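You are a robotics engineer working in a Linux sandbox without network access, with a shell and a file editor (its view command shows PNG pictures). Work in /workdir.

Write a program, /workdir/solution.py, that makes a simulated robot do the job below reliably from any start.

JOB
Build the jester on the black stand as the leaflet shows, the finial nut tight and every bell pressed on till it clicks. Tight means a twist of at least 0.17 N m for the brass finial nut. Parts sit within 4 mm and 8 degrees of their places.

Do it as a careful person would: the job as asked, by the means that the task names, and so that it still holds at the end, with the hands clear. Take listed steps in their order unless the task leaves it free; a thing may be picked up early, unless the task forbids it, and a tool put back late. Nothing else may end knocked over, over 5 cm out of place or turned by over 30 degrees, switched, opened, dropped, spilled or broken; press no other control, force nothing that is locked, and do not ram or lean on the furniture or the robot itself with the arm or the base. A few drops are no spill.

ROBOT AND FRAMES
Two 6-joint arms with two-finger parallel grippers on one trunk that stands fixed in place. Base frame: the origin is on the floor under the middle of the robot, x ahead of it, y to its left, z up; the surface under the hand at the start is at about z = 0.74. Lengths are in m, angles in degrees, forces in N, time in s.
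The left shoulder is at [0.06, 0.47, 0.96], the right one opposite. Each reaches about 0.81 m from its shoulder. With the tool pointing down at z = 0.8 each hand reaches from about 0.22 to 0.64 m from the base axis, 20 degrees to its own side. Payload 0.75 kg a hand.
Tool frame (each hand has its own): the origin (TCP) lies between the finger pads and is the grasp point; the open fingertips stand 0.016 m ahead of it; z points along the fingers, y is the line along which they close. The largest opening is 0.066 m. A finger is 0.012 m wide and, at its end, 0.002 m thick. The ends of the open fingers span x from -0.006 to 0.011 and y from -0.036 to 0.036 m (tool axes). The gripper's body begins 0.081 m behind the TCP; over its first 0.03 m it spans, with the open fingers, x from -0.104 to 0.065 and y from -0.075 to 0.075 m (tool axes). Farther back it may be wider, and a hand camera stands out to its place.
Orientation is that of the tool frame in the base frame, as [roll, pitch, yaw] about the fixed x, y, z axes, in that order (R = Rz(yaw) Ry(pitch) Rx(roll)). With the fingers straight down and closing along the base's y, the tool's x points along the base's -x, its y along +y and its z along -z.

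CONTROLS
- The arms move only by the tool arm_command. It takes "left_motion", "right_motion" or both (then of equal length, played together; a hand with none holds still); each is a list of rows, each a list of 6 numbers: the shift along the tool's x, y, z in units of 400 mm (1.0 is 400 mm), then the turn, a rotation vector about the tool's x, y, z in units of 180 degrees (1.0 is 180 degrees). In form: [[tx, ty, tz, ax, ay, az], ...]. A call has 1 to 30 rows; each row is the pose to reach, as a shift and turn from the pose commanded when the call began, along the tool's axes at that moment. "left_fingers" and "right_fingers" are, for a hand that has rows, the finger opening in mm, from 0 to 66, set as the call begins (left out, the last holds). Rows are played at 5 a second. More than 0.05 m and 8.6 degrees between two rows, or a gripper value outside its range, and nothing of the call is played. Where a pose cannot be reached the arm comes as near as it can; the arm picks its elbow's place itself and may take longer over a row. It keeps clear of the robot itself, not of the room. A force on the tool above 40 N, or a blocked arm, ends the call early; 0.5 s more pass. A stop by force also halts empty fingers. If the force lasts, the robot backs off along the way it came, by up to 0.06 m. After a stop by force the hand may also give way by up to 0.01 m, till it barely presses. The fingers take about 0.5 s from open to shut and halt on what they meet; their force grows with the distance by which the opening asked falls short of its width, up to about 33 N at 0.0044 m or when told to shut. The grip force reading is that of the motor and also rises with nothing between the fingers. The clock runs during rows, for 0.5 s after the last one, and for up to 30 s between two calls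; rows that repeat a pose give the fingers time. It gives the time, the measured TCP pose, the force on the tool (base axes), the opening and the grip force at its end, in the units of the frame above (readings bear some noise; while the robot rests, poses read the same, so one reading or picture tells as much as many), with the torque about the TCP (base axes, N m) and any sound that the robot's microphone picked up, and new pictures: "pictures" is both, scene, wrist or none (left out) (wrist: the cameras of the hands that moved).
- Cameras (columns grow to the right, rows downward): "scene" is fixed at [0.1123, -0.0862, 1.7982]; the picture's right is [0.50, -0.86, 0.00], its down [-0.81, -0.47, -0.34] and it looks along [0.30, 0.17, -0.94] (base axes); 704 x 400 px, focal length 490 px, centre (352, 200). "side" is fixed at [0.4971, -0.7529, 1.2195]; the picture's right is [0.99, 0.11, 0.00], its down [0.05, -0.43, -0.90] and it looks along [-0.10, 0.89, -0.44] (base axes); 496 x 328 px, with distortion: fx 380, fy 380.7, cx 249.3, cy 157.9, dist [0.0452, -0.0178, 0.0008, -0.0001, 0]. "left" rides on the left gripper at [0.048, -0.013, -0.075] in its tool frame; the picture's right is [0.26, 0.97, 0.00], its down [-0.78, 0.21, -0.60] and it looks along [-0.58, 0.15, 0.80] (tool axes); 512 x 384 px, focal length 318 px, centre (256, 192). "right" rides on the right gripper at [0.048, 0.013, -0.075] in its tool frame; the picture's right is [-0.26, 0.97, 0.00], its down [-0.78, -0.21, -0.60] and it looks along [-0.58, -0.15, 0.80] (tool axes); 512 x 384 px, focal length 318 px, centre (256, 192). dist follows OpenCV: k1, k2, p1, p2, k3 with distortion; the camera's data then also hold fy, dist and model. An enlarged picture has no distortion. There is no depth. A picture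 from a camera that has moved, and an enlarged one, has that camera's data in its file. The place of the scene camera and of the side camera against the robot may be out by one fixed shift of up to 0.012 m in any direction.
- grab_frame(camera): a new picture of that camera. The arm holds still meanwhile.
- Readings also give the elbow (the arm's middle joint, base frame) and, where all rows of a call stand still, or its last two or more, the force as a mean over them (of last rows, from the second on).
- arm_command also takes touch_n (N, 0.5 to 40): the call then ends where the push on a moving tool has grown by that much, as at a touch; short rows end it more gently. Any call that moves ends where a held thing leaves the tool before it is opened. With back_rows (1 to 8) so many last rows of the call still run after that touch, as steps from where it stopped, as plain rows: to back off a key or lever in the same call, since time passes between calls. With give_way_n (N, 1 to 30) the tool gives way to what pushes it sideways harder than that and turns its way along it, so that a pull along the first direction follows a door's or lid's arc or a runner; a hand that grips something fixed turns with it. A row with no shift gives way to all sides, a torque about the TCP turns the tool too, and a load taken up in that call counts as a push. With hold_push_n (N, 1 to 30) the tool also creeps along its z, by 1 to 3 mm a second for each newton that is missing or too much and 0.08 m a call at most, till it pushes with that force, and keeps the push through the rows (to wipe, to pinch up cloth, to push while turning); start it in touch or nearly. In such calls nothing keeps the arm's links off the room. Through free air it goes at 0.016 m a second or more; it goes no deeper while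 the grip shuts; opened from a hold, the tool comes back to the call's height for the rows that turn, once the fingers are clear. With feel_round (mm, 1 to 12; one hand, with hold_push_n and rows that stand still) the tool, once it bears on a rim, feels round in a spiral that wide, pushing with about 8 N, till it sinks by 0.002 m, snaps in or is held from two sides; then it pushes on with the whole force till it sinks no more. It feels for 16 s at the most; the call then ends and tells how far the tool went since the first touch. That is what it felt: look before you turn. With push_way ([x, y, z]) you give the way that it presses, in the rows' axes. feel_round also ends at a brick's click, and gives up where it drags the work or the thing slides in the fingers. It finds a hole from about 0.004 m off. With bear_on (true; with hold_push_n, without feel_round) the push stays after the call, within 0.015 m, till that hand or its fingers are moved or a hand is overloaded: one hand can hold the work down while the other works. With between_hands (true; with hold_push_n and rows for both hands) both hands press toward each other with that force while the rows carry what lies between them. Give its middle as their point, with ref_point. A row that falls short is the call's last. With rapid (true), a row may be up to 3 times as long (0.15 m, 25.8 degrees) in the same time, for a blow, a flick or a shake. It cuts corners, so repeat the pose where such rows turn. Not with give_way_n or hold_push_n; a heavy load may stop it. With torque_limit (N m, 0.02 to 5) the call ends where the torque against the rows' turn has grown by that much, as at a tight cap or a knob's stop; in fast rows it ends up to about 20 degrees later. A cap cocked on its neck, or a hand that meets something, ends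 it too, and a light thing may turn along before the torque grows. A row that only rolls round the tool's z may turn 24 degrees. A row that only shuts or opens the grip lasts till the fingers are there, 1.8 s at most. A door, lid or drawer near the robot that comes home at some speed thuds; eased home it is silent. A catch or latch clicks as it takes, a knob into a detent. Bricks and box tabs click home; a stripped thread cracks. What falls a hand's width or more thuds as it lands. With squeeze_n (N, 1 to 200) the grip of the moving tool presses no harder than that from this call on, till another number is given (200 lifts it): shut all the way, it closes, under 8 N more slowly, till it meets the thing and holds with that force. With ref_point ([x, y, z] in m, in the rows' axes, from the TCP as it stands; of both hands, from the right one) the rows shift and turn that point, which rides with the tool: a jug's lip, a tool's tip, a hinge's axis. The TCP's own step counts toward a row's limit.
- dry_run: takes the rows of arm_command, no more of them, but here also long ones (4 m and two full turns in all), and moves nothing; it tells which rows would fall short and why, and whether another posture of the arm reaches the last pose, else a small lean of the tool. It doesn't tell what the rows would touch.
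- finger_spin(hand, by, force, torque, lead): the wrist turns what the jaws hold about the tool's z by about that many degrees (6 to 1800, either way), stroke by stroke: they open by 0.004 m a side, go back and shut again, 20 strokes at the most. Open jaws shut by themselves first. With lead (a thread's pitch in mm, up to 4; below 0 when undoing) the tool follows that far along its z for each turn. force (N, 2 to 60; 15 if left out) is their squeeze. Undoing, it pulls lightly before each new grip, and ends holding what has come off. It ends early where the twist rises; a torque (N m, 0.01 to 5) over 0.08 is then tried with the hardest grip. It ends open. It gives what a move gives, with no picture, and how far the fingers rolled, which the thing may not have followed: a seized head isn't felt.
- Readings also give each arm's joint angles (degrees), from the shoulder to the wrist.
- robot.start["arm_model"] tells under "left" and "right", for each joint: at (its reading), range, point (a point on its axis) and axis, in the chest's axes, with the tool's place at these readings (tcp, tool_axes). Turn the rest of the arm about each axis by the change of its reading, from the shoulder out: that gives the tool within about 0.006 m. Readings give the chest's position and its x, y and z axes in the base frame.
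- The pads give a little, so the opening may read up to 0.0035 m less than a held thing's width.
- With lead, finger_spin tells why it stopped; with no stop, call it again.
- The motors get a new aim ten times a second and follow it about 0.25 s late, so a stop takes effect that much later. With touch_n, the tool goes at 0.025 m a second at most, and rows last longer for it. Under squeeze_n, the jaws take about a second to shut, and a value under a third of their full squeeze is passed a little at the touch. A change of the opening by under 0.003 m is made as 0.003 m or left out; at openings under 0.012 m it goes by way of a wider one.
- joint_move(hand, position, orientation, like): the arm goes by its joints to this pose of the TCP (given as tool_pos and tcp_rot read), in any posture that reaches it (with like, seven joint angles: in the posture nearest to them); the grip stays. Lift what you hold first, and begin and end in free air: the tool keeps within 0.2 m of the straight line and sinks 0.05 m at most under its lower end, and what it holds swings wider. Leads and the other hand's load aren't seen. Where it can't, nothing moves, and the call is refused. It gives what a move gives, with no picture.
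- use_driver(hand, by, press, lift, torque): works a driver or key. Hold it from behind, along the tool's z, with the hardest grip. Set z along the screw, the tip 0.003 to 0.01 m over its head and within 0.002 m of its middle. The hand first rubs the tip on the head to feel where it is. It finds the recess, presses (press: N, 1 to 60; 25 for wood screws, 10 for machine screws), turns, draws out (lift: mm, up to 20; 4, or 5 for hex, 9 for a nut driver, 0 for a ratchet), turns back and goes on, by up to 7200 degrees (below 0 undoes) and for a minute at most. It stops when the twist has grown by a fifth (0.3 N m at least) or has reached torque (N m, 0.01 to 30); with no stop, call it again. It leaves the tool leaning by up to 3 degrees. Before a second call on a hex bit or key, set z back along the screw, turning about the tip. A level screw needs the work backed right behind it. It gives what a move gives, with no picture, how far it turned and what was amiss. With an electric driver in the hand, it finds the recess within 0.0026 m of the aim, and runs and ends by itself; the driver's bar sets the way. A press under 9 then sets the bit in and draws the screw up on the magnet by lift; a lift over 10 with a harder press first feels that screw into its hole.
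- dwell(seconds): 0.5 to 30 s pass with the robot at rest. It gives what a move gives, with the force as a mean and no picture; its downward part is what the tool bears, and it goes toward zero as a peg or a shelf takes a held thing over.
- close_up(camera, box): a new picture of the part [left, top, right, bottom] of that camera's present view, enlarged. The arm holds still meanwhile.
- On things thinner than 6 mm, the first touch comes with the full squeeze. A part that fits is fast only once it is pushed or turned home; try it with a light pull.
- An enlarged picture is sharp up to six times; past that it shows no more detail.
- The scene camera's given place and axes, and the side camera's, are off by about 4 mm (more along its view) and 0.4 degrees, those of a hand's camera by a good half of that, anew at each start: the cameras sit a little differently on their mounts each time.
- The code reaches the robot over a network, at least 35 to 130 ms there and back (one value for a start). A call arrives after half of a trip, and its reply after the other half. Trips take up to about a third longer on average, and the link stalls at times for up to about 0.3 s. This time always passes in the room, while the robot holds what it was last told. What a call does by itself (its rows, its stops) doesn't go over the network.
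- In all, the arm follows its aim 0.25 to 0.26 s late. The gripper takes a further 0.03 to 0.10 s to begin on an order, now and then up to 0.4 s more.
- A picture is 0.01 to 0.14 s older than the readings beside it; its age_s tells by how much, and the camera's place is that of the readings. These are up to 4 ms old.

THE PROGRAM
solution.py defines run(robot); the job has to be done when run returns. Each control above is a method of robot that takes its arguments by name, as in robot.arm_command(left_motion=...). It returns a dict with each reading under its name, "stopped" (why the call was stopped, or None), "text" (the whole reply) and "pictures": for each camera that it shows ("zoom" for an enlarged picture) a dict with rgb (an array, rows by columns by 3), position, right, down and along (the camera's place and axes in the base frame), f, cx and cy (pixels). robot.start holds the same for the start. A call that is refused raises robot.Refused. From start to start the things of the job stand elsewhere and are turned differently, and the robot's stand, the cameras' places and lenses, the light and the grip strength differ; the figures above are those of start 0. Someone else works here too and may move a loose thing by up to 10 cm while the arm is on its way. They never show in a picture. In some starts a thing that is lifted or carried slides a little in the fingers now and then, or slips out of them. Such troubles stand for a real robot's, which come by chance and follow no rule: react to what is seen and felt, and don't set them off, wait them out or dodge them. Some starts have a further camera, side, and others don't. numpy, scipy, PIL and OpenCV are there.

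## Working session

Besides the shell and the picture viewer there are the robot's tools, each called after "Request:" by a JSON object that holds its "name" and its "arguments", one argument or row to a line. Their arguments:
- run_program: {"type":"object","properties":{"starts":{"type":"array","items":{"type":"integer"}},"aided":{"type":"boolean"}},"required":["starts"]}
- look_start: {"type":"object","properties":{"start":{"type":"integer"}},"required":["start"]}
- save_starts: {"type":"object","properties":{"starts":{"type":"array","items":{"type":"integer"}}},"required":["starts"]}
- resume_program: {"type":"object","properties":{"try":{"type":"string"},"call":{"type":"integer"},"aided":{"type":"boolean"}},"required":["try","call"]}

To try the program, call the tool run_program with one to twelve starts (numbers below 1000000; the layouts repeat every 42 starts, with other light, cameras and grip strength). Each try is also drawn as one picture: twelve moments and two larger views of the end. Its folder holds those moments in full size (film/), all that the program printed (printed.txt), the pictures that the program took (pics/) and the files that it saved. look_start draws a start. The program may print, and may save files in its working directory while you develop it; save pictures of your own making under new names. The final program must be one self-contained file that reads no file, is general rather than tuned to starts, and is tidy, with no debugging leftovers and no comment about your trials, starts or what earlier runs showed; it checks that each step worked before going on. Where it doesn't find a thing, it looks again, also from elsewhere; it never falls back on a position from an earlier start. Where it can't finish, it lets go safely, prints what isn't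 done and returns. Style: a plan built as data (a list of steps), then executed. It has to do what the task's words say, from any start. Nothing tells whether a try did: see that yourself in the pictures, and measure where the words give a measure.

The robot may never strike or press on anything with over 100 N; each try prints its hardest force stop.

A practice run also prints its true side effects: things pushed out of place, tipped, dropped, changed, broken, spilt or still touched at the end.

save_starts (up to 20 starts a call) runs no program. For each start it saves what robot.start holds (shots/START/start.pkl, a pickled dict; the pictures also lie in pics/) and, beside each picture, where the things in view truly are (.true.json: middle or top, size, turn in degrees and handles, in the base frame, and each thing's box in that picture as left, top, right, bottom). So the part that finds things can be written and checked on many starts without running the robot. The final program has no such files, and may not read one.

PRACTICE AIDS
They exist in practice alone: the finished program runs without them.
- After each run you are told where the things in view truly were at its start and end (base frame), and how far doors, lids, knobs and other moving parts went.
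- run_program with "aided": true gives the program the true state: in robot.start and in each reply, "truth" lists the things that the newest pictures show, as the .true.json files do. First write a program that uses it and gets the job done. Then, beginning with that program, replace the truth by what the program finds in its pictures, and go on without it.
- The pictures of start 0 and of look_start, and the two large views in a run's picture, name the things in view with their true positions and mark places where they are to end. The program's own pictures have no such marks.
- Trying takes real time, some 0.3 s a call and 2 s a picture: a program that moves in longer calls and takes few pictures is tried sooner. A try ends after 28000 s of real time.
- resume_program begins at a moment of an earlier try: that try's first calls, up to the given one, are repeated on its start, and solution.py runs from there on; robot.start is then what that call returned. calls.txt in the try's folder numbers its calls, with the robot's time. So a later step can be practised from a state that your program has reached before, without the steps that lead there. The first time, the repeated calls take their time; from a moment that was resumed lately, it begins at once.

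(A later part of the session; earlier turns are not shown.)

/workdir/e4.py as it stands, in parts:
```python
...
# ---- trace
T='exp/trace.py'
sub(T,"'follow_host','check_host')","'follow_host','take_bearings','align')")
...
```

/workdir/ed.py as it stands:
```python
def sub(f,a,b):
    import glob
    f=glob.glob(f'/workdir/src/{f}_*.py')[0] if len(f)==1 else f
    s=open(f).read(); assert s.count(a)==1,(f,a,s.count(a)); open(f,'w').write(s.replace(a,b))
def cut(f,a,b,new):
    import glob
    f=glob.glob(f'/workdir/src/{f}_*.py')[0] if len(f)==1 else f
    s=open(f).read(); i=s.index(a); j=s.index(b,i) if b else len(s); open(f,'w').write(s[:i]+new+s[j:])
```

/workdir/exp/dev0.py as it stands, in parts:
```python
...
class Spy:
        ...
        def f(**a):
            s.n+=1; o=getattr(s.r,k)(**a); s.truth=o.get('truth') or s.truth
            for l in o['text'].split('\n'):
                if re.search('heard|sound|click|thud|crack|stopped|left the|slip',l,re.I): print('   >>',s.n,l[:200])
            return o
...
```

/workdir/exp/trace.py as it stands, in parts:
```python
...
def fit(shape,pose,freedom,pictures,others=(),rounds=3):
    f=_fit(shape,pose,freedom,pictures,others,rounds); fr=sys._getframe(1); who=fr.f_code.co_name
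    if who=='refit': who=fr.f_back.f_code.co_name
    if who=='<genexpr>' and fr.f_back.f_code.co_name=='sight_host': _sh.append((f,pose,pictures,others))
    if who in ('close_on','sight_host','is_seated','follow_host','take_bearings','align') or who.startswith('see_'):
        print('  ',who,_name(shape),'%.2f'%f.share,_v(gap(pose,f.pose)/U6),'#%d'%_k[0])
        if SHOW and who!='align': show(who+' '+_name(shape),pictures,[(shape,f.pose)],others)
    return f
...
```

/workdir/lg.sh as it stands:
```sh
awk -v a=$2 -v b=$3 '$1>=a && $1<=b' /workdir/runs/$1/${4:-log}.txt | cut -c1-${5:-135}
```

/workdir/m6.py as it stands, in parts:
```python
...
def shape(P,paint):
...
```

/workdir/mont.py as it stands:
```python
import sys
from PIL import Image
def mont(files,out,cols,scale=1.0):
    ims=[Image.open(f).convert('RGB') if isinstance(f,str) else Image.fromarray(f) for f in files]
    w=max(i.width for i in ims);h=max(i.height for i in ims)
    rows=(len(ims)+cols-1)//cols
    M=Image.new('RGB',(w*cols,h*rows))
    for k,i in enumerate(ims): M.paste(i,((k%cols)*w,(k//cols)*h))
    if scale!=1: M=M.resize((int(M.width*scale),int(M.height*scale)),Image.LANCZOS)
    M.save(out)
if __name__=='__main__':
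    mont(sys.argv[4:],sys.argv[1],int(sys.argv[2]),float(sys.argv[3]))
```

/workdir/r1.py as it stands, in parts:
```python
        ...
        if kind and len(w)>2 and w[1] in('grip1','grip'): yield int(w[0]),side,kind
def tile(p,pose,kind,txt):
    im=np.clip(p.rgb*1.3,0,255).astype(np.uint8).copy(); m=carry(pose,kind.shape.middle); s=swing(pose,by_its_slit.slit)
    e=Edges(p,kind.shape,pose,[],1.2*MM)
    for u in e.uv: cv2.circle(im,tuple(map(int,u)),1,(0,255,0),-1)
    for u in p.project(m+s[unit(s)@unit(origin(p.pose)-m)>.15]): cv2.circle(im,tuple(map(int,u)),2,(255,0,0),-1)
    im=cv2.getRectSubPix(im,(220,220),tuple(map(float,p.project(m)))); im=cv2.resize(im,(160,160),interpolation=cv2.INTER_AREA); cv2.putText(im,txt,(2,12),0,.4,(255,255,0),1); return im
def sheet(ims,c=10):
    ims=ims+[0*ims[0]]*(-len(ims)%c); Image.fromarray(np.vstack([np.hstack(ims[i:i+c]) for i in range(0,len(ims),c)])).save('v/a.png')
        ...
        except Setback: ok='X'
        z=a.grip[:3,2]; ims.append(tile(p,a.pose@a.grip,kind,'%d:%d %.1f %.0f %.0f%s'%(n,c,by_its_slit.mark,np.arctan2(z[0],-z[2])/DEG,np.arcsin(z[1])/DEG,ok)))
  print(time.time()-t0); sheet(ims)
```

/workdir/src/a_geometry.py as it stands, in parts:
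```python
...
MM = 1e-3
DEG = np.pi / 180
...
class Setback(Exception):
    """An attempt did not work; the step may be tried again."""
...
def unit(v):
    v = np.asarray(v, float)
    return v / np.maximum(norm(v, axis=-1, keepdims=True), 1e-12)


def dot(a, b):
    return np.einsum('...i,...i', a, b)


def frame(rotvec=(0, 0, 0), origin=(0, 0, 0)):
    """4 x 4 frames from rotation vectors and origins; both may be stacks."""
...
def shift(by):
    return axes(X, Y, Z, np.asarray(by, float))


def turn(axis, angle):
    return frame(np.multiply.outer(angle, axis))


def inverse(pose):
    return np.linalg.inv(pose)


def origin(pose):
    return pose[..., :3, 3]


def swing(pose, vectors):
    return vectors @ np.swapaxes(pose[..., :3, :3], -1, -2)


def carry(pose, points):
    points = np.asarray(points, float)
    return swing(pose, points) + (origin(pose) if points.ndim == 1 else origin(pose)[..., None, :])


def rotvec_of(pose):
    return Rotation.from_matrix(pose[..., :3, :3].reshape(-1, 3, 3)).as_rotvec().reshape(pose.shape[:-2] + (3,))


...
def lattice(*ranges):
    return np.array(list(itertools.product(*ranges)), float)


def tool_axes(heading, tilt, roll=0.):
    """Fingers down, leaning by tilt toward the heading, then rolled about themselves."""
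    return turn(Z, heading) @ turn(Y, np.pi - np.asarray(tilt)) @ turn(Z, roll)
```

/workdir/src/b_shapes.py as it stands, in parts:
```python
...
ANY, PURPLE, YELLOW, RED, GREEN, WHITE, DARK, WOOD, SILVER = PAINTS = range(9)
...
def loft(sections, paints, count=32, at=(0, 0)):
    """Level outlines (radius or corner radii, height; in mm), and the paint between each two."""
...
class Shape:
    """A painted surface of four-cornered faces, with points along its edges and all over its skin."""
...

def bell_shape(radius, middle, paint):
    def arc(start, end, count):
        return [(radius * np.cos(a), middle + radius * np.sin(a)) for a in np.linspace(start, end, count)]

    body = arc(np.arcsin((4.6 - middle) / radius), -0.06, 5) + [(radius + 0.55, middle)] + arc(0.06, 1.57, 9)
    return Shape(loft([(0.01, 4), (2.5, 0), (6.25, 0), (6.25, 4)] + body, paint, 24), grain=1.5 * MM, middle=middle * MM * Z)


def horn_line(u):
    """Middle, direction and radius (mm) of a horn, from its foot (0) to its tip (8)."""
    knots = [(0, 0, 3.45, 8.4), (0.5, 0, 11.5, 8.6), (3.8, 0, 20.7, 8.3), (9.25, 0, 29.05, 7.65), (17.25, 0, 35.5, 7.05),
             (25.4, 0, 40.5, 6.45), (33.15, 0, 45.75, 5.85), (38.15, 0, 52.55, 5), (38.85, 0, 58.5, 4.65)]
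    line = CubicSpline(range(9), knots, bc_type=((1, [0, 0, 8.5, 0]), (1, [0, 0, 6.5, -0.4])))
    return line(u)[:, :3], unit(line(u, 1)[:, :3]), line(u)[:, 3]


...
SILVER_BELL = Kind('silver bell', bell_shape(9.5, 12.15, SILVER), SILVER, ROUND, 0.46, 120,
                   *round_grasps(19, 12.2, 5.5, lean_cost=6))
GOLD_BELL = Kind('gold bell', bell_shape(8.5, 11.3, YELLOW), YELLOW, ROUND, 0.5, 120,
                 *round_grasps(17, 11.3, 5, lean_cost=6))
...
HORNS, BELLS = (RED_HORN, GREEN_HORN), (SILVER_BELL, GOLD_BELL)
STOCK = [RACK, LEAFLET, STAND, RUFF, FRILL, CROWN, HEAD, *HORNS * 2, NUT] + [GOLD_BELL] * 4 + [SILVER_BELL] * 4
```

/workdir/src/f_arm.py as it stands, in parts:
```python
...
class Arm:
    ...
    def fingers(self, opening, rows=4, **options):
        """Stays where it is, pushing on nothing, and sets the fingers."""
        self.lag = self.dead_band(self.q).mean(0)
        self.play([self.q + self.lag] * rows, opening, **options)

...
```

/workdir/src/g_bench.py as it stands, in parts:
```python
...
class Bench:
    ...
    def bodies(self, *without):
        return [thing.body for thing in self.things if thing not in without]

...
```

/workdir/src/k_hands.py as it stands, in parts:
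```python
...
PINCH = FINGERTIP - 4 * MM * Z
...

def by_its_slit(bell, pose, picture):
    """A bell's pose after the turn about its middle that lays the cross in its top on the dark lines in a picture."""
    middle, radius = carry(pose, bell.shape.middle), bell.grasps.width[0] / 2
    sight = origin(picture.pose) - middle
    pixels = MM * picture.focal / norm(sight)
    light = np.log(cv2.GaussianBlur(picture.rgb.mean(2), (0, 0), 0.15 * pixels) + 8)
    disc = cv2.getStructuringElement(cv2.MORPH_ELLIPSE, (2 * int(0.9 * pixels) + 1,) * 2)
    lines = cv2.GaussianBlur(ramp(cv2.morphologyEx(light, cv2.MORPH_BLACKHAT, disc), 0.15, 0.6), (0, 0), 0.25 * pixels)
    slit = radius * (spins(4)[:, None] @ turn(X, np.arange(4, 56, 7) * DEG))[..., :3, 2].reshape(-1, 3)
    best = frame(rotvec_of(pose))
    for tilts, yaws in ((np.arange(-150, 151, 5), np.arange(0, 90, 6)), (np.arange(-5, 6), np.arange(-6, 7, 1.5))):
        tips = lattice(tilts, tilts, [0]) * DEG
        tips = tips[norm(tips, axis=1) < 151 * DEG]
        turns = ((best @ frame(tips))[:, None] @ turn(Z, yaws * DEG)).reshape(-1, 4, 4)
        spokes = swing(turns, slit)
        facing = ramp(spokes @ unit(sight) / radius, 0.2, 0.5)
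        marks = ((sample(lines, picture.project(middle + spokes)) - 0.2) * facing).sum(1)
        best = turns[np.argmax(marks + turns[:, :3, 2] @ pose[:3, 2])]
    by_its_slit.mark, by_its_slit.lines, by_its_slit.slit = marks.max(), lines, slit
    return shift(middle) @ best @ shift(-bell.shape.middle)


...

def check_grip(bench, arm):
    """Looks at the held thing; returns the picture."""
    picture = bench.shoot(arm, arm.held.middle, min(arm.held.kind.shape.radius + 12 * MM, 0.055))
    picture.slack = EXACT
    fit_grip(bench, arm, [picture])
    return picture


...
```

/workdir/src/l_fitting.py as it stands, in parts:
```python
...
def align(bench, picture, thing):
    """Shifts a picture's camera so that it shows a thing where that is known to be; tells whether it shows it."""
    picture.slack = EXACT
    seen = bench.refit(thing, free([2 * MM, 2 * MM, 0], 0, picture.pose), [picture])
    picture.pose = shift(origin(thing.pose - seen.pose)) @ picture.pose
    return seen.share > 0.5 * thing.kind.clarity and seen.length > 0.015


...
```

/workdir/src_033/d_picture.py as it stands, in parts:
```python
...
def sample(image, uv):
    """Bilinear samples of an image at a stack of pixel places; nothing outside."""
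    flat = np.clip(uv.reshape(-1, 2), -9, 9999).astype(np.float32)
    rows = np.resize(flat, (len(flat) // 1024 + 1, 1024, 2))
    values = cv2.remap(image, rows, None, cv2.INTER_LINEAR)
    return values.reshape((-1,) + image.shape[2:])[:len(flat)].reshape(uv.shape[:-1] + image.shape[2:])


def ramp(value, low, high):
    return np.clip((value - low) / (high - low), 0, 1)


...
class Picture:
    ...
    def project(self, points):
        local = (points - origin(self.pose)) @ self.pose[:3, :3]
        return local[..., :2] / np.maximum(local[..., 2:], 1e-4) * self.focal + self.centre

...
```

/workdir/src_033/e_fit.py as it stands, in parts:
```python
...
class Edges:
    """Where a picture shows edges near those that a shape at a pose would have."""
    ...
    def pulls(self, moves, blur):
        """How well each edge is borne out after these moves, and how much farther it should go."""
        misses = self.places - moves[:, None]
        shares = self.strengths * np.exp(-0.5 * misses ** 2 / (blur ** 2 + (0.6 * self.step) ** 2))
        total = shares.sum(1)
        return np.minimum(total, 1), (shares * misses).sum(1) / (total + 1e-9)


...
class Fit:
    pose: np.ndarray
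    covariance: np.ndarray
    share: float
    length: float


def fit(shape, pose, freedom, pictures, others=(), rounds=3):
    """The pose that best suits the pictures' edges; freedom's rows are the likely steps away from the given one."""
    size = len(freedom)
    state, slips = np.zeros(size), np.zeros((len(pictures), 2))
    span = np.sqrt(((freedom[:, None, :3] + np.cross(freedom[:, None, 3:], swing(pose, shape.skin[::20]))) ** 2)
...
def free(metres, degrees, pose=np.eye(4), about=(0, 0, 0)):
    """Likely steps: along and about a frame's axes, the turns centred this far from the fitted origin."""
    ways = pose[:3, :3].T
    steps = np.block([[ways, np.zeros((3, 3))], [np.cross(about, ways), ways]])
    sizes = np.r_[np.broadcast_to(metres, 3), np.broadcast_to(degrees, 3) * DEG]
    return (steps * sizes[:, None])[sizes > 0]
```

```bash
cd /workdir && python3 - <<'E'
from ed import *
cut('b',"def bell_shape(","def horn_line(",'''def bell_shape(radius, middle, paint, slits=()):
    """slits: the headings of the dark slits across its top."""
    def arc(start, end, count, rise=0.):
        return [((radius + rise) * np.cos(a), middle + (radius + rise) * np.sin(a)) for a in np.linspace(start, end, count)]

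    body = arc(np.arcsin((4.6 - middle) / radius), -0.06, 5) + [(radius + 0.55, middle)] + arc(0.06, 1.57, 9)
    slit = np.array([[(x, -0.4, z), (x, 0.4, z)] for x, z in arc(34 * DEG, 146 * DEG, 11, 0.15)]) * MM
    return Shape(loft([(0.01, 4), (2.5, 0), (6.25, 0), (6.25, 4)] + body, paint, 24),
                 *[(carry(turn(Z, heading * DEG), slit), DARK) for heading in slits], grain=1.5 * MM, middle=middle * MM * Z)


''')
sub('b',"STOCK = [","""SLIT_BELLS = {SILVER_BELL: bell_shape(9.5, 12.15, SILVER, (0, 90)), GOLD_BELL: bell_shape(8.5, 11.3, YELLOW, (0, 90))}
STOCK = [""")
cut('k',"def by_its_slit(","def check_grip(",'''def slit_poses(arm, picture):
    """For places along the fingers, the pose of the held bell that lays the slits in its top on dark lines."""
    bell, pose = arm.held.kind, arm.pose @ arm.grip
    centre, radius = carry(pose, bell.shape.middle), bell.grasps.width[0] / 2
    sight = origin(picture.pose) - centre
    pixels = MM * picture.focal / norm(sight)
    light = np.log(cv2.GaussianBlur(picture.rgb.mean(2), (0, 0), 0.15 * pixels) + 8)
    disc = cv2.getStructuringElement(cv2.MORPH_ELLIPSE, (2 * int(0.9 * pixels) + 1,) * 2)
    lines = cv2.GaussianBlur(ramp(cv2.morphologyEx(light, cv2.MORPH_BLACKHAT, disc), 0.15, 0.6), (0, 0), 0.25 * pixels)
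    pitch, roll, yaw = lattice(range(-150, 151, 5), range(-24, 25, 6), range(0, 90, 6)).T * DEG
    turns = turn(arm.pose[:3, 1], pitch) @ turn(arm.pose[:3, 0], roll) @ frame(rotvec_of(pose)) @ turn(Z, yaw)
    spokes = swing(turns, swing(tool_axes(*lattice(range(0, 360, 90), range(4, 56, 7)).T * DEG), Z))
    facing = ramp(spokes @ unit(sight), 0.2, 0.5)
    for middle in centre + np.outer(np.arange(3, -9, -1.5) * MM, arm.pose[:3, 2]):
        marks = dot(sample(lines, picture.project(middle + radius * spokes)) - 0.2, facing) + np.cos(pitch) - roll ** 2
        yield shift(middle) @ turns[marks.argmax()] @ shift(-bell.shape.middle)


def fit_grip(bench, arm, pictures):
    """Finds out from pictures how the held thing sits in the fingers."""
    thing, kind = arm.held, arm.held.kind

    def refit(poses, scale):
        freedom = free([MM, 0.4 * MM, MM], [2, 3, 2], arm.pose, swing(arm.pose, PINCH - origin(arm.grip)))
        fits = [fit(SLIT_BELLS.get(kind, kind.shape), pose, scale * freedom, pictures, bench.bodies(thing)) for pose in poses]
        return max(fits, key=lambda f: f.share * f.length)

    seen = refit(slit_poses(arm, pictures[0]) if kind in BELLS else [arm.pose @ arm.grip], 1)
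    if kind not in BELLS and seen.share < 0.9 * kind.clarity:
        slips = lattice([-20, 0, 20], range(-40, 41, 20), [-22, 0, 22]) if kind.lean > 90 else np.outer([-12, 0, 12], Y)
        other = refit(arm.pose @ frame(slips * DEG, PINCH) @ shift(-PINCH) @ arm.grip, 3)
        seen = other if other.share * other.length > 1.25 * seen.share * seen.length else seen
    if seen.share < 0.45 * kind.clarity:
        raise Setback('the %s is not made out in the fingers' % kind.name)
    thing.pose, arm.grip = seen.pose, inverse(arm.pose) @ seen.pose


''')
cut('r1.py',"def tile(","def sheet(",'''def tile(p,pose,kind,txt):
    im=np.clip(p.rgb*1.3,0,255).astype(np.uint8).copy(); m=carry(pose,kind.shape.middle)
    e=Edges(p,SLIT_BELLS[kind],pose,[],1.2*MM); b,_=e.pulls(np.zeros(len(e.uv)),.25*MM)
    for u,w in zip(e.uv[::2],b[::2]): cv2.circle(im,tuple(map(int,u*16)),16,(0,255,0) if w>.3 else (255,0,255),-1,cv2.LINE_AA,4)
    s=int(.029*p.focal/norm(m-origin(p.pose)))
    im=cv2.getRectSubPix(im,(s,s),tuple(map(float,p.project(m)))); im=cv2.resize(im,(160,160),interpolation=cv2.INTER_AREA); cv2.putText(im,txt+' %.2f'%(b@e.lengths/(e.lengths.sum()+.005)),(2,12),0,.36,(255,255,0),1); return im
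''')
sub('r1.py',"'%d:%d %.1f %.0f %.0f%s'%(n,c,by_its_slit.mark,","'%d:%d %.0f %.0f %.0f %.0f%s'%(n,c,*carry(a.grip,kind.shape.middle)[::2]/MM,")
E
python3 r1.py 0
```

```text
0.2534043788909912
```

View /workdir/v/a.png

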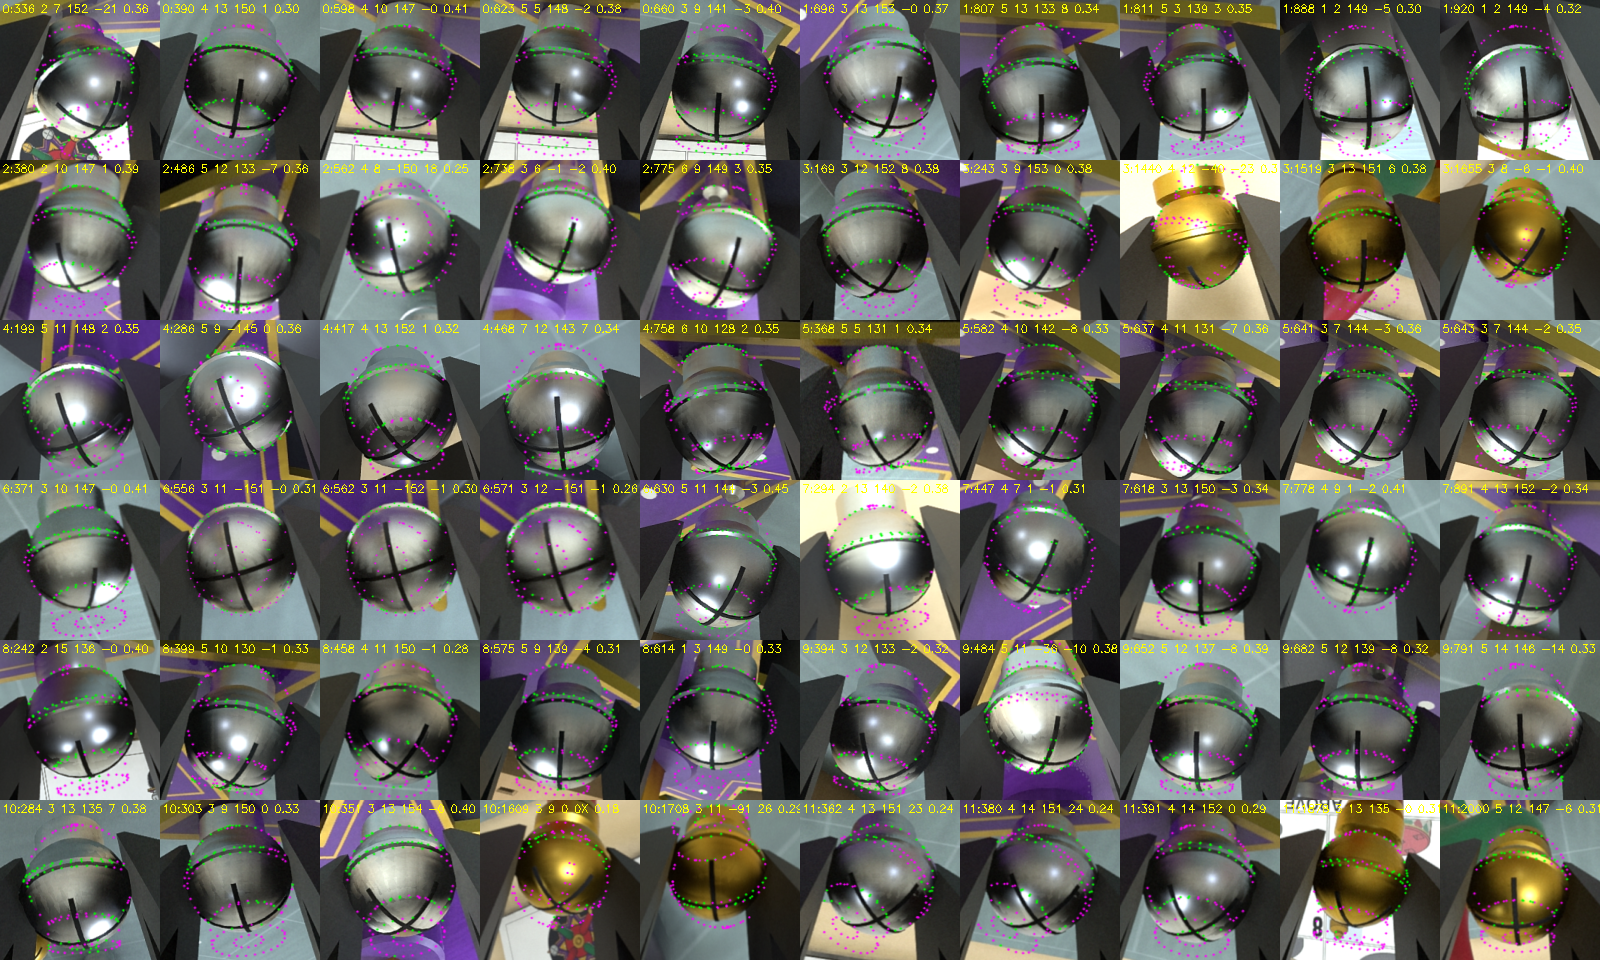

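```bash
cd /workdir && sed -i 's/range(4, 56, 7)).T \* DEG), Z))/range(4, 56, 7)).T * DEG), -Z))/' src/k_hands.py && python3 r1.py 0
```

```text
0.2496018409729004
```

View /workdir/v/a.png

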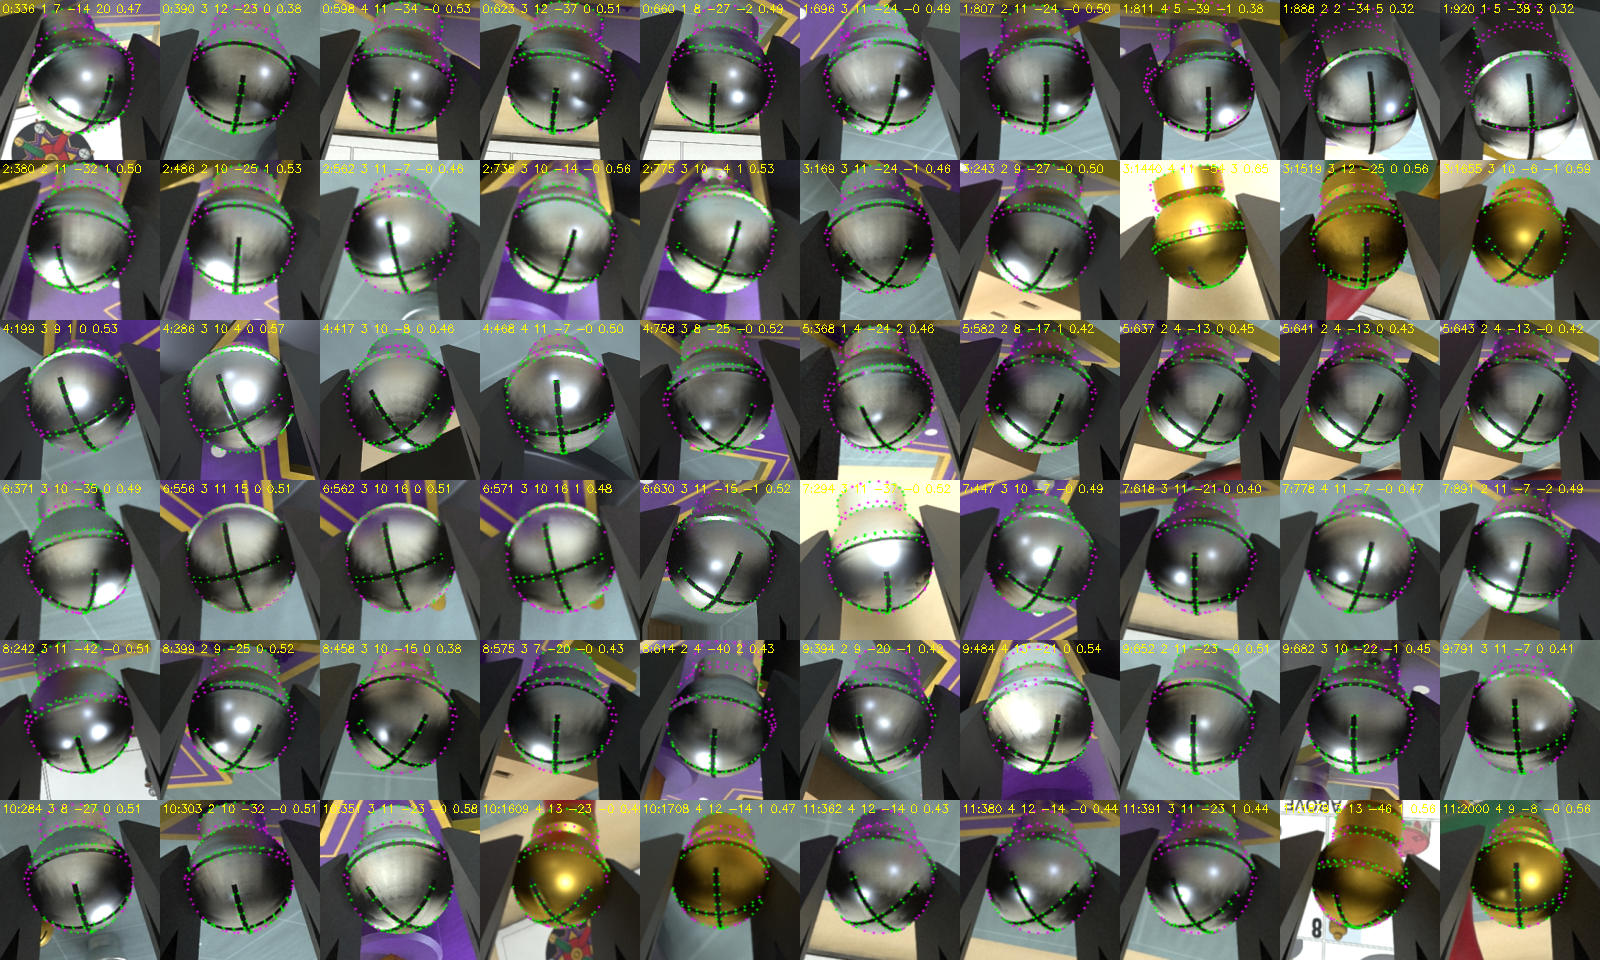

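```bash
cd /workdir && python3 - <<'E'
from ed import *
sub('k',"np.outer(np.arange(3, -9, -1.5) * MM, arm.pose[:3, 2])","np.outer(np.r_[0:-13:-1.5, 1.5, 3] * MM, arm.pose[:3, 2])")
cut('k',"def fit_grip(","    if seen.share < 0.45 * kind.clarity:\n        raise Setback('the %s is not made",'''def slipped_poses(arm):
    """The held thing's supposed pose, and those after the turns that it may make between the fingers."""
    wide = arm.held.kind.lean > 90
    slips = lattice([0, -20, 20], [0, -20, 20, -40, 40], [0, -22, 22]) if wide else np.outer([0, -12, 12], Y)
    return arm.pose @ frame(slips * DEG, PINCH) @ shift(-PINCH) @ arm.grip


def fit_held(bench, thing, poses, freedom, pictures):
    shape = SLIT_BELLS.get(thing.kind, thing.kind.shape)
    return max((fit(shape, pose, freedom, pictures, bench.bodies(thing)) for pose in poses), key=lambda f: f.merit)


def fit_grip(bench, arm, pictures):
    """Finds out from pictures how the held thing sits in the fingers."""
    thing, kind = arm.held, arm.held.kind
    poses = list(slit_poses(arm, pictures[0])) if kind in BELLS else slipped_poses(arm)
    freedom = free([MM, 0.4 * MM, MM], [2, 3, 2], arm.pose, swing(arm.pose, PINCH - origin(arm.grip)))
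    seen = fit_held(bench, thing, poses[:1], freedom, pictures)
    if kind in BELLS or seen.share < 0.9 * kind.clarity:
        other = fit_held(bench, thing, poses, freedom * (1 if kind in BELLS else 3), pictures)
        seen = other if other.merit > 1.25 * seen.merit else seen
''')
sub('e',"""    length: float

""","""    length: float

    @property
    def merit(self):
        return self.share * self.length

""")
sub('l',"seen = bench.refit(thing, free([2 * MM, 2 * MM, 0], 0, picture.pose), [picture])","seen = fit_held(bench, thing, [thing.pose], free([2 * MM, 2 * MM, 0], 0, picture.pose), [picture])")
sub('exp/trace.py',"    if who=='refit': who=fr.f_back.f_code.co_name\n","    if who=='refit': who=fr.f_back.f_code.co_name\n    if who=='<genexpr>' and fr.f_back.f_back.f_code.co_name=='align': who='align'\n")
E
sh lg.sh 036_start7 290 540 | grep -v "align\|CHECK"
```

```text
 291    shut w 17.3 [-0.6 0.0 -0.2]
 294    grip1 0.44 [-0.4 -0.1 0.0 0.1 0.3 -0.1] w 17.3 #35
 303    grip1 0.38 [-0.1 -0.0 0.3 -0.3 4.0 0.3] w 17.3 #36
 305    grip2 0.37 [-0.0 -0.0 0.1 -0.4 -0.0 0.3] w 17.3 #37
 305    take_bearings ruff 0.39 [-0.1 0.1 -0.2 -0.0 0.0 0.1] #38
 305    bearings [-0.8 -0.8 17.0] slip 4 witness True
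 308    sink [0.2 -0.1 9.2] -> [-0.4 0.2 0.8] True F [1.4 2.1 2.7] lean 39
 309    grip1 0.39 [-0.1 0.1 0.2 0.4 1.7 -0.6] w 17.3 #39
 311    grip2 0.37 [-0.9 0.1 -0.6 -0.6 -0.5 0.4] w 17.3 #40
 311    take_bearings ruff 0.21 [0.7 -0.1 -3.4 0.0 -0.0 -0.6] #41
 311    bearings [-1.0 0.3 4.3] slip 5 witness True
 312     push [0.0 1.1 -7.0] [-1.5 -0.4 -3.0] F [2.3 1.9 6.5]
 313     push [0.0 1.5 -10.0] [0.6 0.6 -1.8] F [3.3 3.0 14.3]
 314    grip1 0.41 [0.8 -0.1 0.6 0.5 0.1 -0.5] w 17.3 #42
 315     push [0.1 2.0 -13.0] [0.1 -0.4 -0.8] F [5.2 6.7 15.1]
 316    grip1 0.40 [-0.1 -0.0 0.2 0.3 0.1 -0.5] w 17.3 #43
 317    >> 317 heard: snap
 317     push [0.1 2.4 -16.0] [0.1 -0.4 -1.5] F [7.4 9.6 15.3]
 321 FIT silver bell t 592 real 572
 332    inspect silver bell 0.44 [310.5 -70.6 761.1] moved 1.5 tilt 0 #44
 342    follow_host ruff 0.33 [-0.4 0.0 1.1 -0.3 -3.3 1.3] #45
 342    sight ruff 0.45 [-0.1 -0.0 1.1 -0.3 -3.3 1.3] #46
 342   take left silver bell cost 0.2 w 19/29 lean 15 tilt 0 [-0.2 -0.4 10.7]
 347    close_on silver bell 0.46 [-0.1 -0.0 0.0 0.2 -0.0 -0.0] #47
 352    shut w 17.6 [-0.7 0.0 -0.8]
 355    grip1 0.37 [1.9 -1.3 2.4 2.1 17.5 0.5] w 17.6 #48
 364    grip1 0.37 [0.1 0.1 -0.2 1.3 -0.1 -0.9] w 17.6 #49
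 366    take_bearings ruff 0.41 [-0.4 -0.1 0.1 -0.0 -0.0 -0.0] #50
 366    bearings [0.4 0.2 16.9] slip 2 witness True
 370    sink [0.4 -0.0 8.8] -> [0.8 0.2 1.0] True F [1.1 0.4 3.7] lean 33
 371    grip1 0.39 [0.2 -0.2 0.1 1.0 0.7 -0.5] w 17.6 #51
 373    take_bearings ruff 0.28 [-0.2 1.0 0.0 0.0 0.0 0.2] #52
 373    bearings [1.1 -0.5 0.4] slip 3 witness True
 374     push [-0.0 -1.0 -7.0] [-0.7 0.2 -1.1] F [1.7 -0.8 9.2]
 375     push [-0.1 -1.5 -10.0] [-1.2 0.9 -4.4] F [5.1 -0.6 14.1]
 376    grip1 0.48 [-0.7 -0.2 0.3 0.6 -0.4 -0.2] w 17.6 #53
 377     push [-0.1 -1.9 -13.0] [0.3 -0.3 -1.5] F [2.7 0.1 15.3]
 378    grip1 0.46 [-0.2 -0.0 -0.0 1.4 -1.2 -0.9] w 17.6 #54
 379     push [-0.1 -2.3 -16.0] [0.2 -0.4 -0.8] F [2.0 0.2 18.4]
 380    grip1 0.50 [-0.5 0.2 -0.2 0.4 -1.3 -0.4] w 17.6 #55
 381     push [-0.1 -2.8 -19.0] [-0.5 -0.2 -0.4] F [0.7 0.7 21.2]
 382    grip1 0.51 [-0.2 0.1 -0.0 -0.2 -0.6 0.2] w 17.6 #56
 383     push [3.9 -2.5 -17.0] [-0.5 -0.3 -0.1] F [-0.5 1.0 20.5]
 384    grip1 0.51 [-0.3 0.1 -0.0 0.0 -0.1 0.1] w 17.6 #57
 388    grip1 0.36 [-0.7 -0.2 0.1 0.7 -4.1 -0.8] w 17.3 #58
 390    grip2 0.37 [0.0 0.0 0.2 -1.1 0.4 0.4] w 17.3 #59
 390    take_bearings ruff 0.04 [0.4 -0.5 0.3 -0.0 -0.0 -1.2] #60
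 390 Setback: the ruff has moved
 390   free_hands
 395    grip1 0.31 [-0.3 -0.1 -0.1 0.8 -1.4 -0.5] w 17.3 #61
 395   set_down
 406 FIT silver bell t 739 real 717
 415    inspect silver bell 0.43 [324.9 142.9 761.3] moved 6.0 tilt 0 #62
 423    follow_host ruff 0.30 [0.2 -1.0 -0.2 -0.0 -0.0 -1.3] #63
 423    sight ruff 0.45 [0.2 -1.2 -0.1 -0.0 -0.0 -1.3] #64
 423   take left silver bell cost 0.0 w 19/29 lean 7 tilt 0 [0.3 0.1 10.1]
 428    close_on silver bell 0.48 [0.1 0.2 -0.0 -0.0 -0.1 0.0] #65
 434    shut w 17.3 [0.6 -0.0 -0.1]
 437    grip1 0.29 [-0.6 -0.3 -0.1 0.1 0.3 -0.0] w 17.3 #66
 447    grip1 0.39 [0.5 -0.4 -3.0 -0.7 -165.0 -11.1] w 17.3 #67
 449    take_bearings ruff 0.60 [-0.1 -0.0 0.4 -0.0 -0.0 0.1] #68
 449    bearings [2.0 -1.5 39.9] slip 113 witness True
 449 Setback: the left arm does not reach there
 449   free_hands
 454    grip1 0.34 [-0.1 -0.1 0.5 0.3 0.7 0.1] w 17.3 #69
 454   set_down
 464 FIT silver bell t 840 real 812
 474    inspect silver bell 0.45 [323.3 -104.3 761.3] moved 5.1 tilt 0 #70
 485    follow_host ruff 0.30 [-0.1 -0.1 -0.4 -0.0 0.0 -0.1] #71
 485    sight ruff 0.43 [0.1 -0.2 -0.5 -0.0 0.0 -0.0] #72
 485   take left silver bell cost 0.5 w 19/29 lean 22 tilt 0 [0.3 -0.3 11.1]
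 490    close_on silver bell 0.44 [-0.1 -0.2 -0.1 0.1 -0.1 -0.1] #73
 498    shut w 17.3 [1.5 0.0 0.1]
 501    grip1 0.32 [1.0 -1.0 4.1 0.2 20.6 -1.5] w 17.3 #74
 512    grip1 0.44 [0.1 0.5 -4.8 -1.3 -22.9 0.4] w 17.3 #75
 514    grip2 0.44 [0.0 0.0 -0.0 0.5 -0.0 -0.2] w 17.3 #76
 514    take_bearings ruff 0.42 [-0.3 0.8 0.2 -0.0 -0.0 -0.0] #77
 514    bearings [1.1 -3.0 21.2] slip 23 witness True
 516    sink [0.3 -0.0 9.1] -> [0.4 -0.0 0.7] True F [1.6 -0.8 3.5] lean 21
 517    grip1 0.44 [-0.4 0.0 0.5 0.1 2.1 0.1] w 17.3 #78
 519    grip2 0.45 [-0.1 -0.1 -0.1 0.5 -0.6 -0.1] w 17.3 #79
 519    take_bearings ruff 0.31 [0.3 -0.8 -0.5 -0.0 -0.0 0.5] #80
 519    bearings [0.7 0.5 0.7] slip 21 witness True
 523    grip1 0.42 [0.0 0.1 0.1 -0.5 0.3 0.3] w 17.3 #81
 525    grip2 0.46 [-0.0 0.0 -0.0 0.4 -0.7 0.0] w 17.3 #82
 525    take_bearings ruff 0.43 [-0.0 0.3 -0.0 0.0 0.0 -1.1] #83
 525    bearings [-1.2 1.3 14.5] slip 22 witness True
 535    grip1 0.32 [2.0 -0.7 3.2 -0.8 20.6 0.7] w 17.3 #84
 537    take_bearings ruff 0.56 [-0.0 0.2 0.6 -0.0 -0.0 -0.0] #85
 537    bearings [-3.6 2.5 14.4] slip 20 witness True
 537 Setback: the left arm does not reach there
 537   free_hands
```

```bash
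cd /workdir && f() { echo "== $1"; sh lg.sh 036_start$1 $2 $3 | grep -v "align\|CHECK\|grip[12]" | cut -c1-100; }; f 9 222 247; f 7 620 655; f 7 895 943; f 6 575 633; grep -h "follow_host\|follow_stand" runs/036_start{1,7,11}/log.txt | awk '{gsub(/\[/,""); if ($5*$5+$6*$6>16 || $2=="follow_stand") print}'
```

```text
== 9
 232    take_bearings ruff 0.09 [-1.5 1.2 -0.1 0.0 0.0 -0.6] #30
 232    bearings [0.5 -0.1 17.8] slip 0 witness True
 234    sink [0.2 0.1 9.6] -> [0.9 0.1 0.4] True F [4.1 -2.5 3.9] lean 20
 237    take_bearings ruff 0.10 [0.7 -1.1 1.2 -0.0 0.0 0.6] #32
 237    bearings [0.8 0.3 0.5] slip 0 witness True
 238     push [-0.8 -0.5 -7.0] [0.2 0.1 -1.5] F [5.7 -3.6 9.5]
 239     push [-1.1 -0.8 -10.0] [-0.5 0.5 -0.7] F [-4.0 3.2 12.0]
 246    take_bearings ruff 0.09 [0.9 -1.3 1.5 0.0 -0.0 1.5] #35
 246 Setback: the ruff has moved
 246   free_hands
== 7
 621     push [-0.2 -2.9 -19.0] [0.5 0.3 -3.5] F [9.6 -5.2 18.4]
 623     push [-0.2 -3.4 -22.0] [0.4 0.1 -4.4] F [11.3 -5.5 19.7]
 630    take_bearings ruff 0.41 [-0.7 -0.2 -0.3 -0.0 -0.0 2.1] #106
 630    bearings [17.3 3.2 23.7] slip 78 witness True
 644    take_bearings ruff 0.64 [0.1 -0.1 0.0 -0.0 0.0 0.3] #108
 644    bearings [9.6 8.1 31.7] slip 85 witness True
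 651    sink [-0.6 0.4 8.9] -> [1.4 0.1 1.3] True F [-11.3 5.4 4.2] lean 45
 654    take_bearings ruff 0.03 [0.2 1.4 -0.3 0.0 0.0 -0.2] #111
 654 Setback: the ruff has moved
 654   free_hands
== 7
 899    take_bearings ruff 0.54 [-0.0 0.2 -0.1 -0.0 0.0 0.1] #150
 899    bearings [0.0 3.3 15.0] slip 5 witness True
 901    sink [0.3 0.0 8.3] -> [-0.5 -0.4 0.6] True F [1.6 0.5 3.9] lean 35
 904    take_bearings ruff 0.43 [0.8 -0.4 -0.7 0.0 0.0 0.8] #153
 904    bearings [-0.5 -0.6 0.8] slip 4 witness True
 905     push [1.1 0.2 -7.0] [-0.8 0.3 -2.0] F [2.5 -2.6 7.4]
 906     push [1.6 0.2 -10.0] [0.2 0.1 -1.5] F [3.3 -3.1 14.6]
 908     push [2.1 0.3 -13.0] [-0.6 0.3 -1.2] F [2.5 -3.2 18.0]
 910     push [2.6 0.4 -16.0] [-1.2 0.0 -1.8] F [1.9 -2.9 21.2]
 912     push [3.0 0.4 -19.0] [-2.1 4.1 -6.8] F [-0.6 0.6 19.4]
 914     push [3.5 0.5 -22.0] [0.4 -0.9 -1.9] F [-7.0 7.7 32.7]
 916     push [7.2 0.5 -20.0] [0.2 -0.8 -0.2] F [-7.3 7.4 29.6]
 923    take_bearings ruff 0.41 [0.8 -0.0 0.7 0.0 0.0 0.3] #161
 923    bearings [2.0 0.9 14.2] slip 9 witness True
 937    take_bearings ruff 0.37 [-0.3 -0.2 0.1 0.0 0.0 0.0] #163
 937    bearings [0.8 0.5 16.3] slip 1 witness True
 939    sink [0.3 -0.0 8.7] -> [-0.7 0.3 -0.8] True F [-0.7 0.9 2.1] lean 37
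 942    take_bearings ruff 0.09 [0.1 -0.1 0.0 0.0 0.0 -0.1] #166
 942 Setback: the ruff has moved
 942 END real 1592 cpu 148
== 6
 576 FIT silver bell t 1060 real 934
 587    inspect silver bell 0.41 [339.6 -40.0 761.1] moved 4.7 tilt 0 #62
 597    follow_host ruff 0.41 [0.6 0.3 3.0 2.5 -2.5 -0.3] #63
 597    sight ruff 0.45 [0.7 0.3 3.0 2.5 -2.5 -0.2] #64
 597   take left silver bell cost 0.2 w 19/29 lean 15 tilt 0 [-0.4 -0.2 10.7]
 602    close_on silver bell 0.50 [-0.2 0.0 -0.0 0.3 -0.0 -0.0] #65
 610    shut w 17.1 [-0.8 0.0 -0.5]
 623    take_bearings ruff 0.54 [-0.0 0.2 0.3 -0.0 -0.0 0.0] #68
 623    bearings [-2.0 4.4 15.0] slip 16 witness True
 629    sink [0.4 -0.4 8.7] -> [-0.0 -0.9 -0.2] True F [0.1 -0.9 3.5] lean 30
 632    take_bearings ruff 0.07 [-0.8 0.2 -1.0 0.0 0.0 1.3] #70
 632 Setback: the ruff has moved
 632 END real 1023 cpu 113
 958    follow_host ruff 0.04 4.5 2.8 4.4 -0.4 -1.1 -1.9] #203
 958    follow_stand 23.3 -0.6 -0.0 -0.0 -0.0 6.9] #204
 692    follow_host ruff 0.04 1.2 4.6 -0.3 1.0 -2.3 -5.7] #114
 692    follow_stand 26.8 -3.7 -0.0 0.0 -0.0 12.4] #115
1042    follow_stand 0.6 0.4 0.0 0.0 -0.0 92.2] #142
```

```bash
cd /workdir && python3 mont.py v/a.png 2 0.8 runs/036_start9/x030_* runs/036_start9/x032_* runs/036_start7/x153_* runs/036_start7/x166_* runs/036_start6/x070_* runs/036_start7/x060_* runs/036_start7/x15[5-9]_*;  f() { echo "== $1"; sh lg.sh 036_start$1 $2 $3 | grep -v "CHECK" | cut -c1-100; }; f 9 195 232; f 7 905 917
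```

```text
== 9
 195    inspect silver bell 0.48 [286.8 -53.3 761.1] moved 1.6 tilt 0 #24
 205    follow_host ruff 0.44 [-2.1 -0.7 3.2 2.8 2.1 2.2] #25
 205    sight ruff 0.72 [-1.7 -0.8 3.2 2.8 2.1 2.2] #26
 205   take left silver bell cost 0.5 w 19/29 lean 23 tilt 0 [0.1 -0.4 11.1]
 211    close_on silver bell 0.41 [0.1 -0.4 0.0 0.1 0.1 -0.0] #27
 217    shut w 17.4 [0.5 -0.0 0.5]
 220    grip1 0.34 [-0.2 0.2 0.1 -0.1 0.8 0.1] w 17.4 #28
 230    grip1 0.32 [0.0 -0.0 -0.0 0.2 0.4 0.1] w 17.4 #29
 232    align silver bell 0.14 [-0.6 1.8 0.4 0.0 0.0 0.0] #30
 232    take_bearings ruff 0.09 [-1.5 1.2 -0.1 0.0 0.0 -0.6] #30
 232    bearings [0.5 -0.1 17.8] slip 0 witness True
== 7
 905     push [1.1 0.2 -7.0] [-0.8 0.3 -2.0] F [2.5 -2.6 7.4]
 906     push [1.6 0.2 -10.0] [0.2 0.1 -1.5] F [3.3 -3.1 14.6]
 907    grip1 0.38 [-0.6 -0.3 1.0 -1.6 -1.0 1.1] w 17.6 #154
 908     push [2.1 0.3 -13.0] [-0.6 0.3 -1.2] F [2.5 -3.2 18.0]
 909    grip1 0.47 [-0.3 0.1 0.5 -0.7 -0.5 0.5] w 17.6 #155
 910     push [2.6 0.4 -16.0] [-1.2 0.0 -1.8] F [1.9 -2.9 21.2]
 911    grip1 0.44 [-0.7 0.0 -0.1 -1.4 0.1 0.8] w 17.6 #156
 912     push [3.0 0.4 -19.0] [-2.1 4.1 -6.8] F [-0.6 0.6 19.4]
 913    grip1 0.30 [-2.1 0.6 -1.1 1.2 2.3 -1.4] w 17.3 #157
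 914     push [3.5 0.5 -22.0] [0.4 -0.9 -1.9] F [-7.0 7.7 32.7]
 915    grip1 0.31 [-0.1 0.1 0.0 -0.3 0.8 -0.0] w 17.3 #158
 916     push [7.2 0.5 -20.0] [0.2 -0.8 -0.2] F [-7.3 7.4 29.6]
 917    grip1 0.32 [-0.0 -0.0 -0.2 0.1 -0.4 -0.0] w 17.3 #159
```

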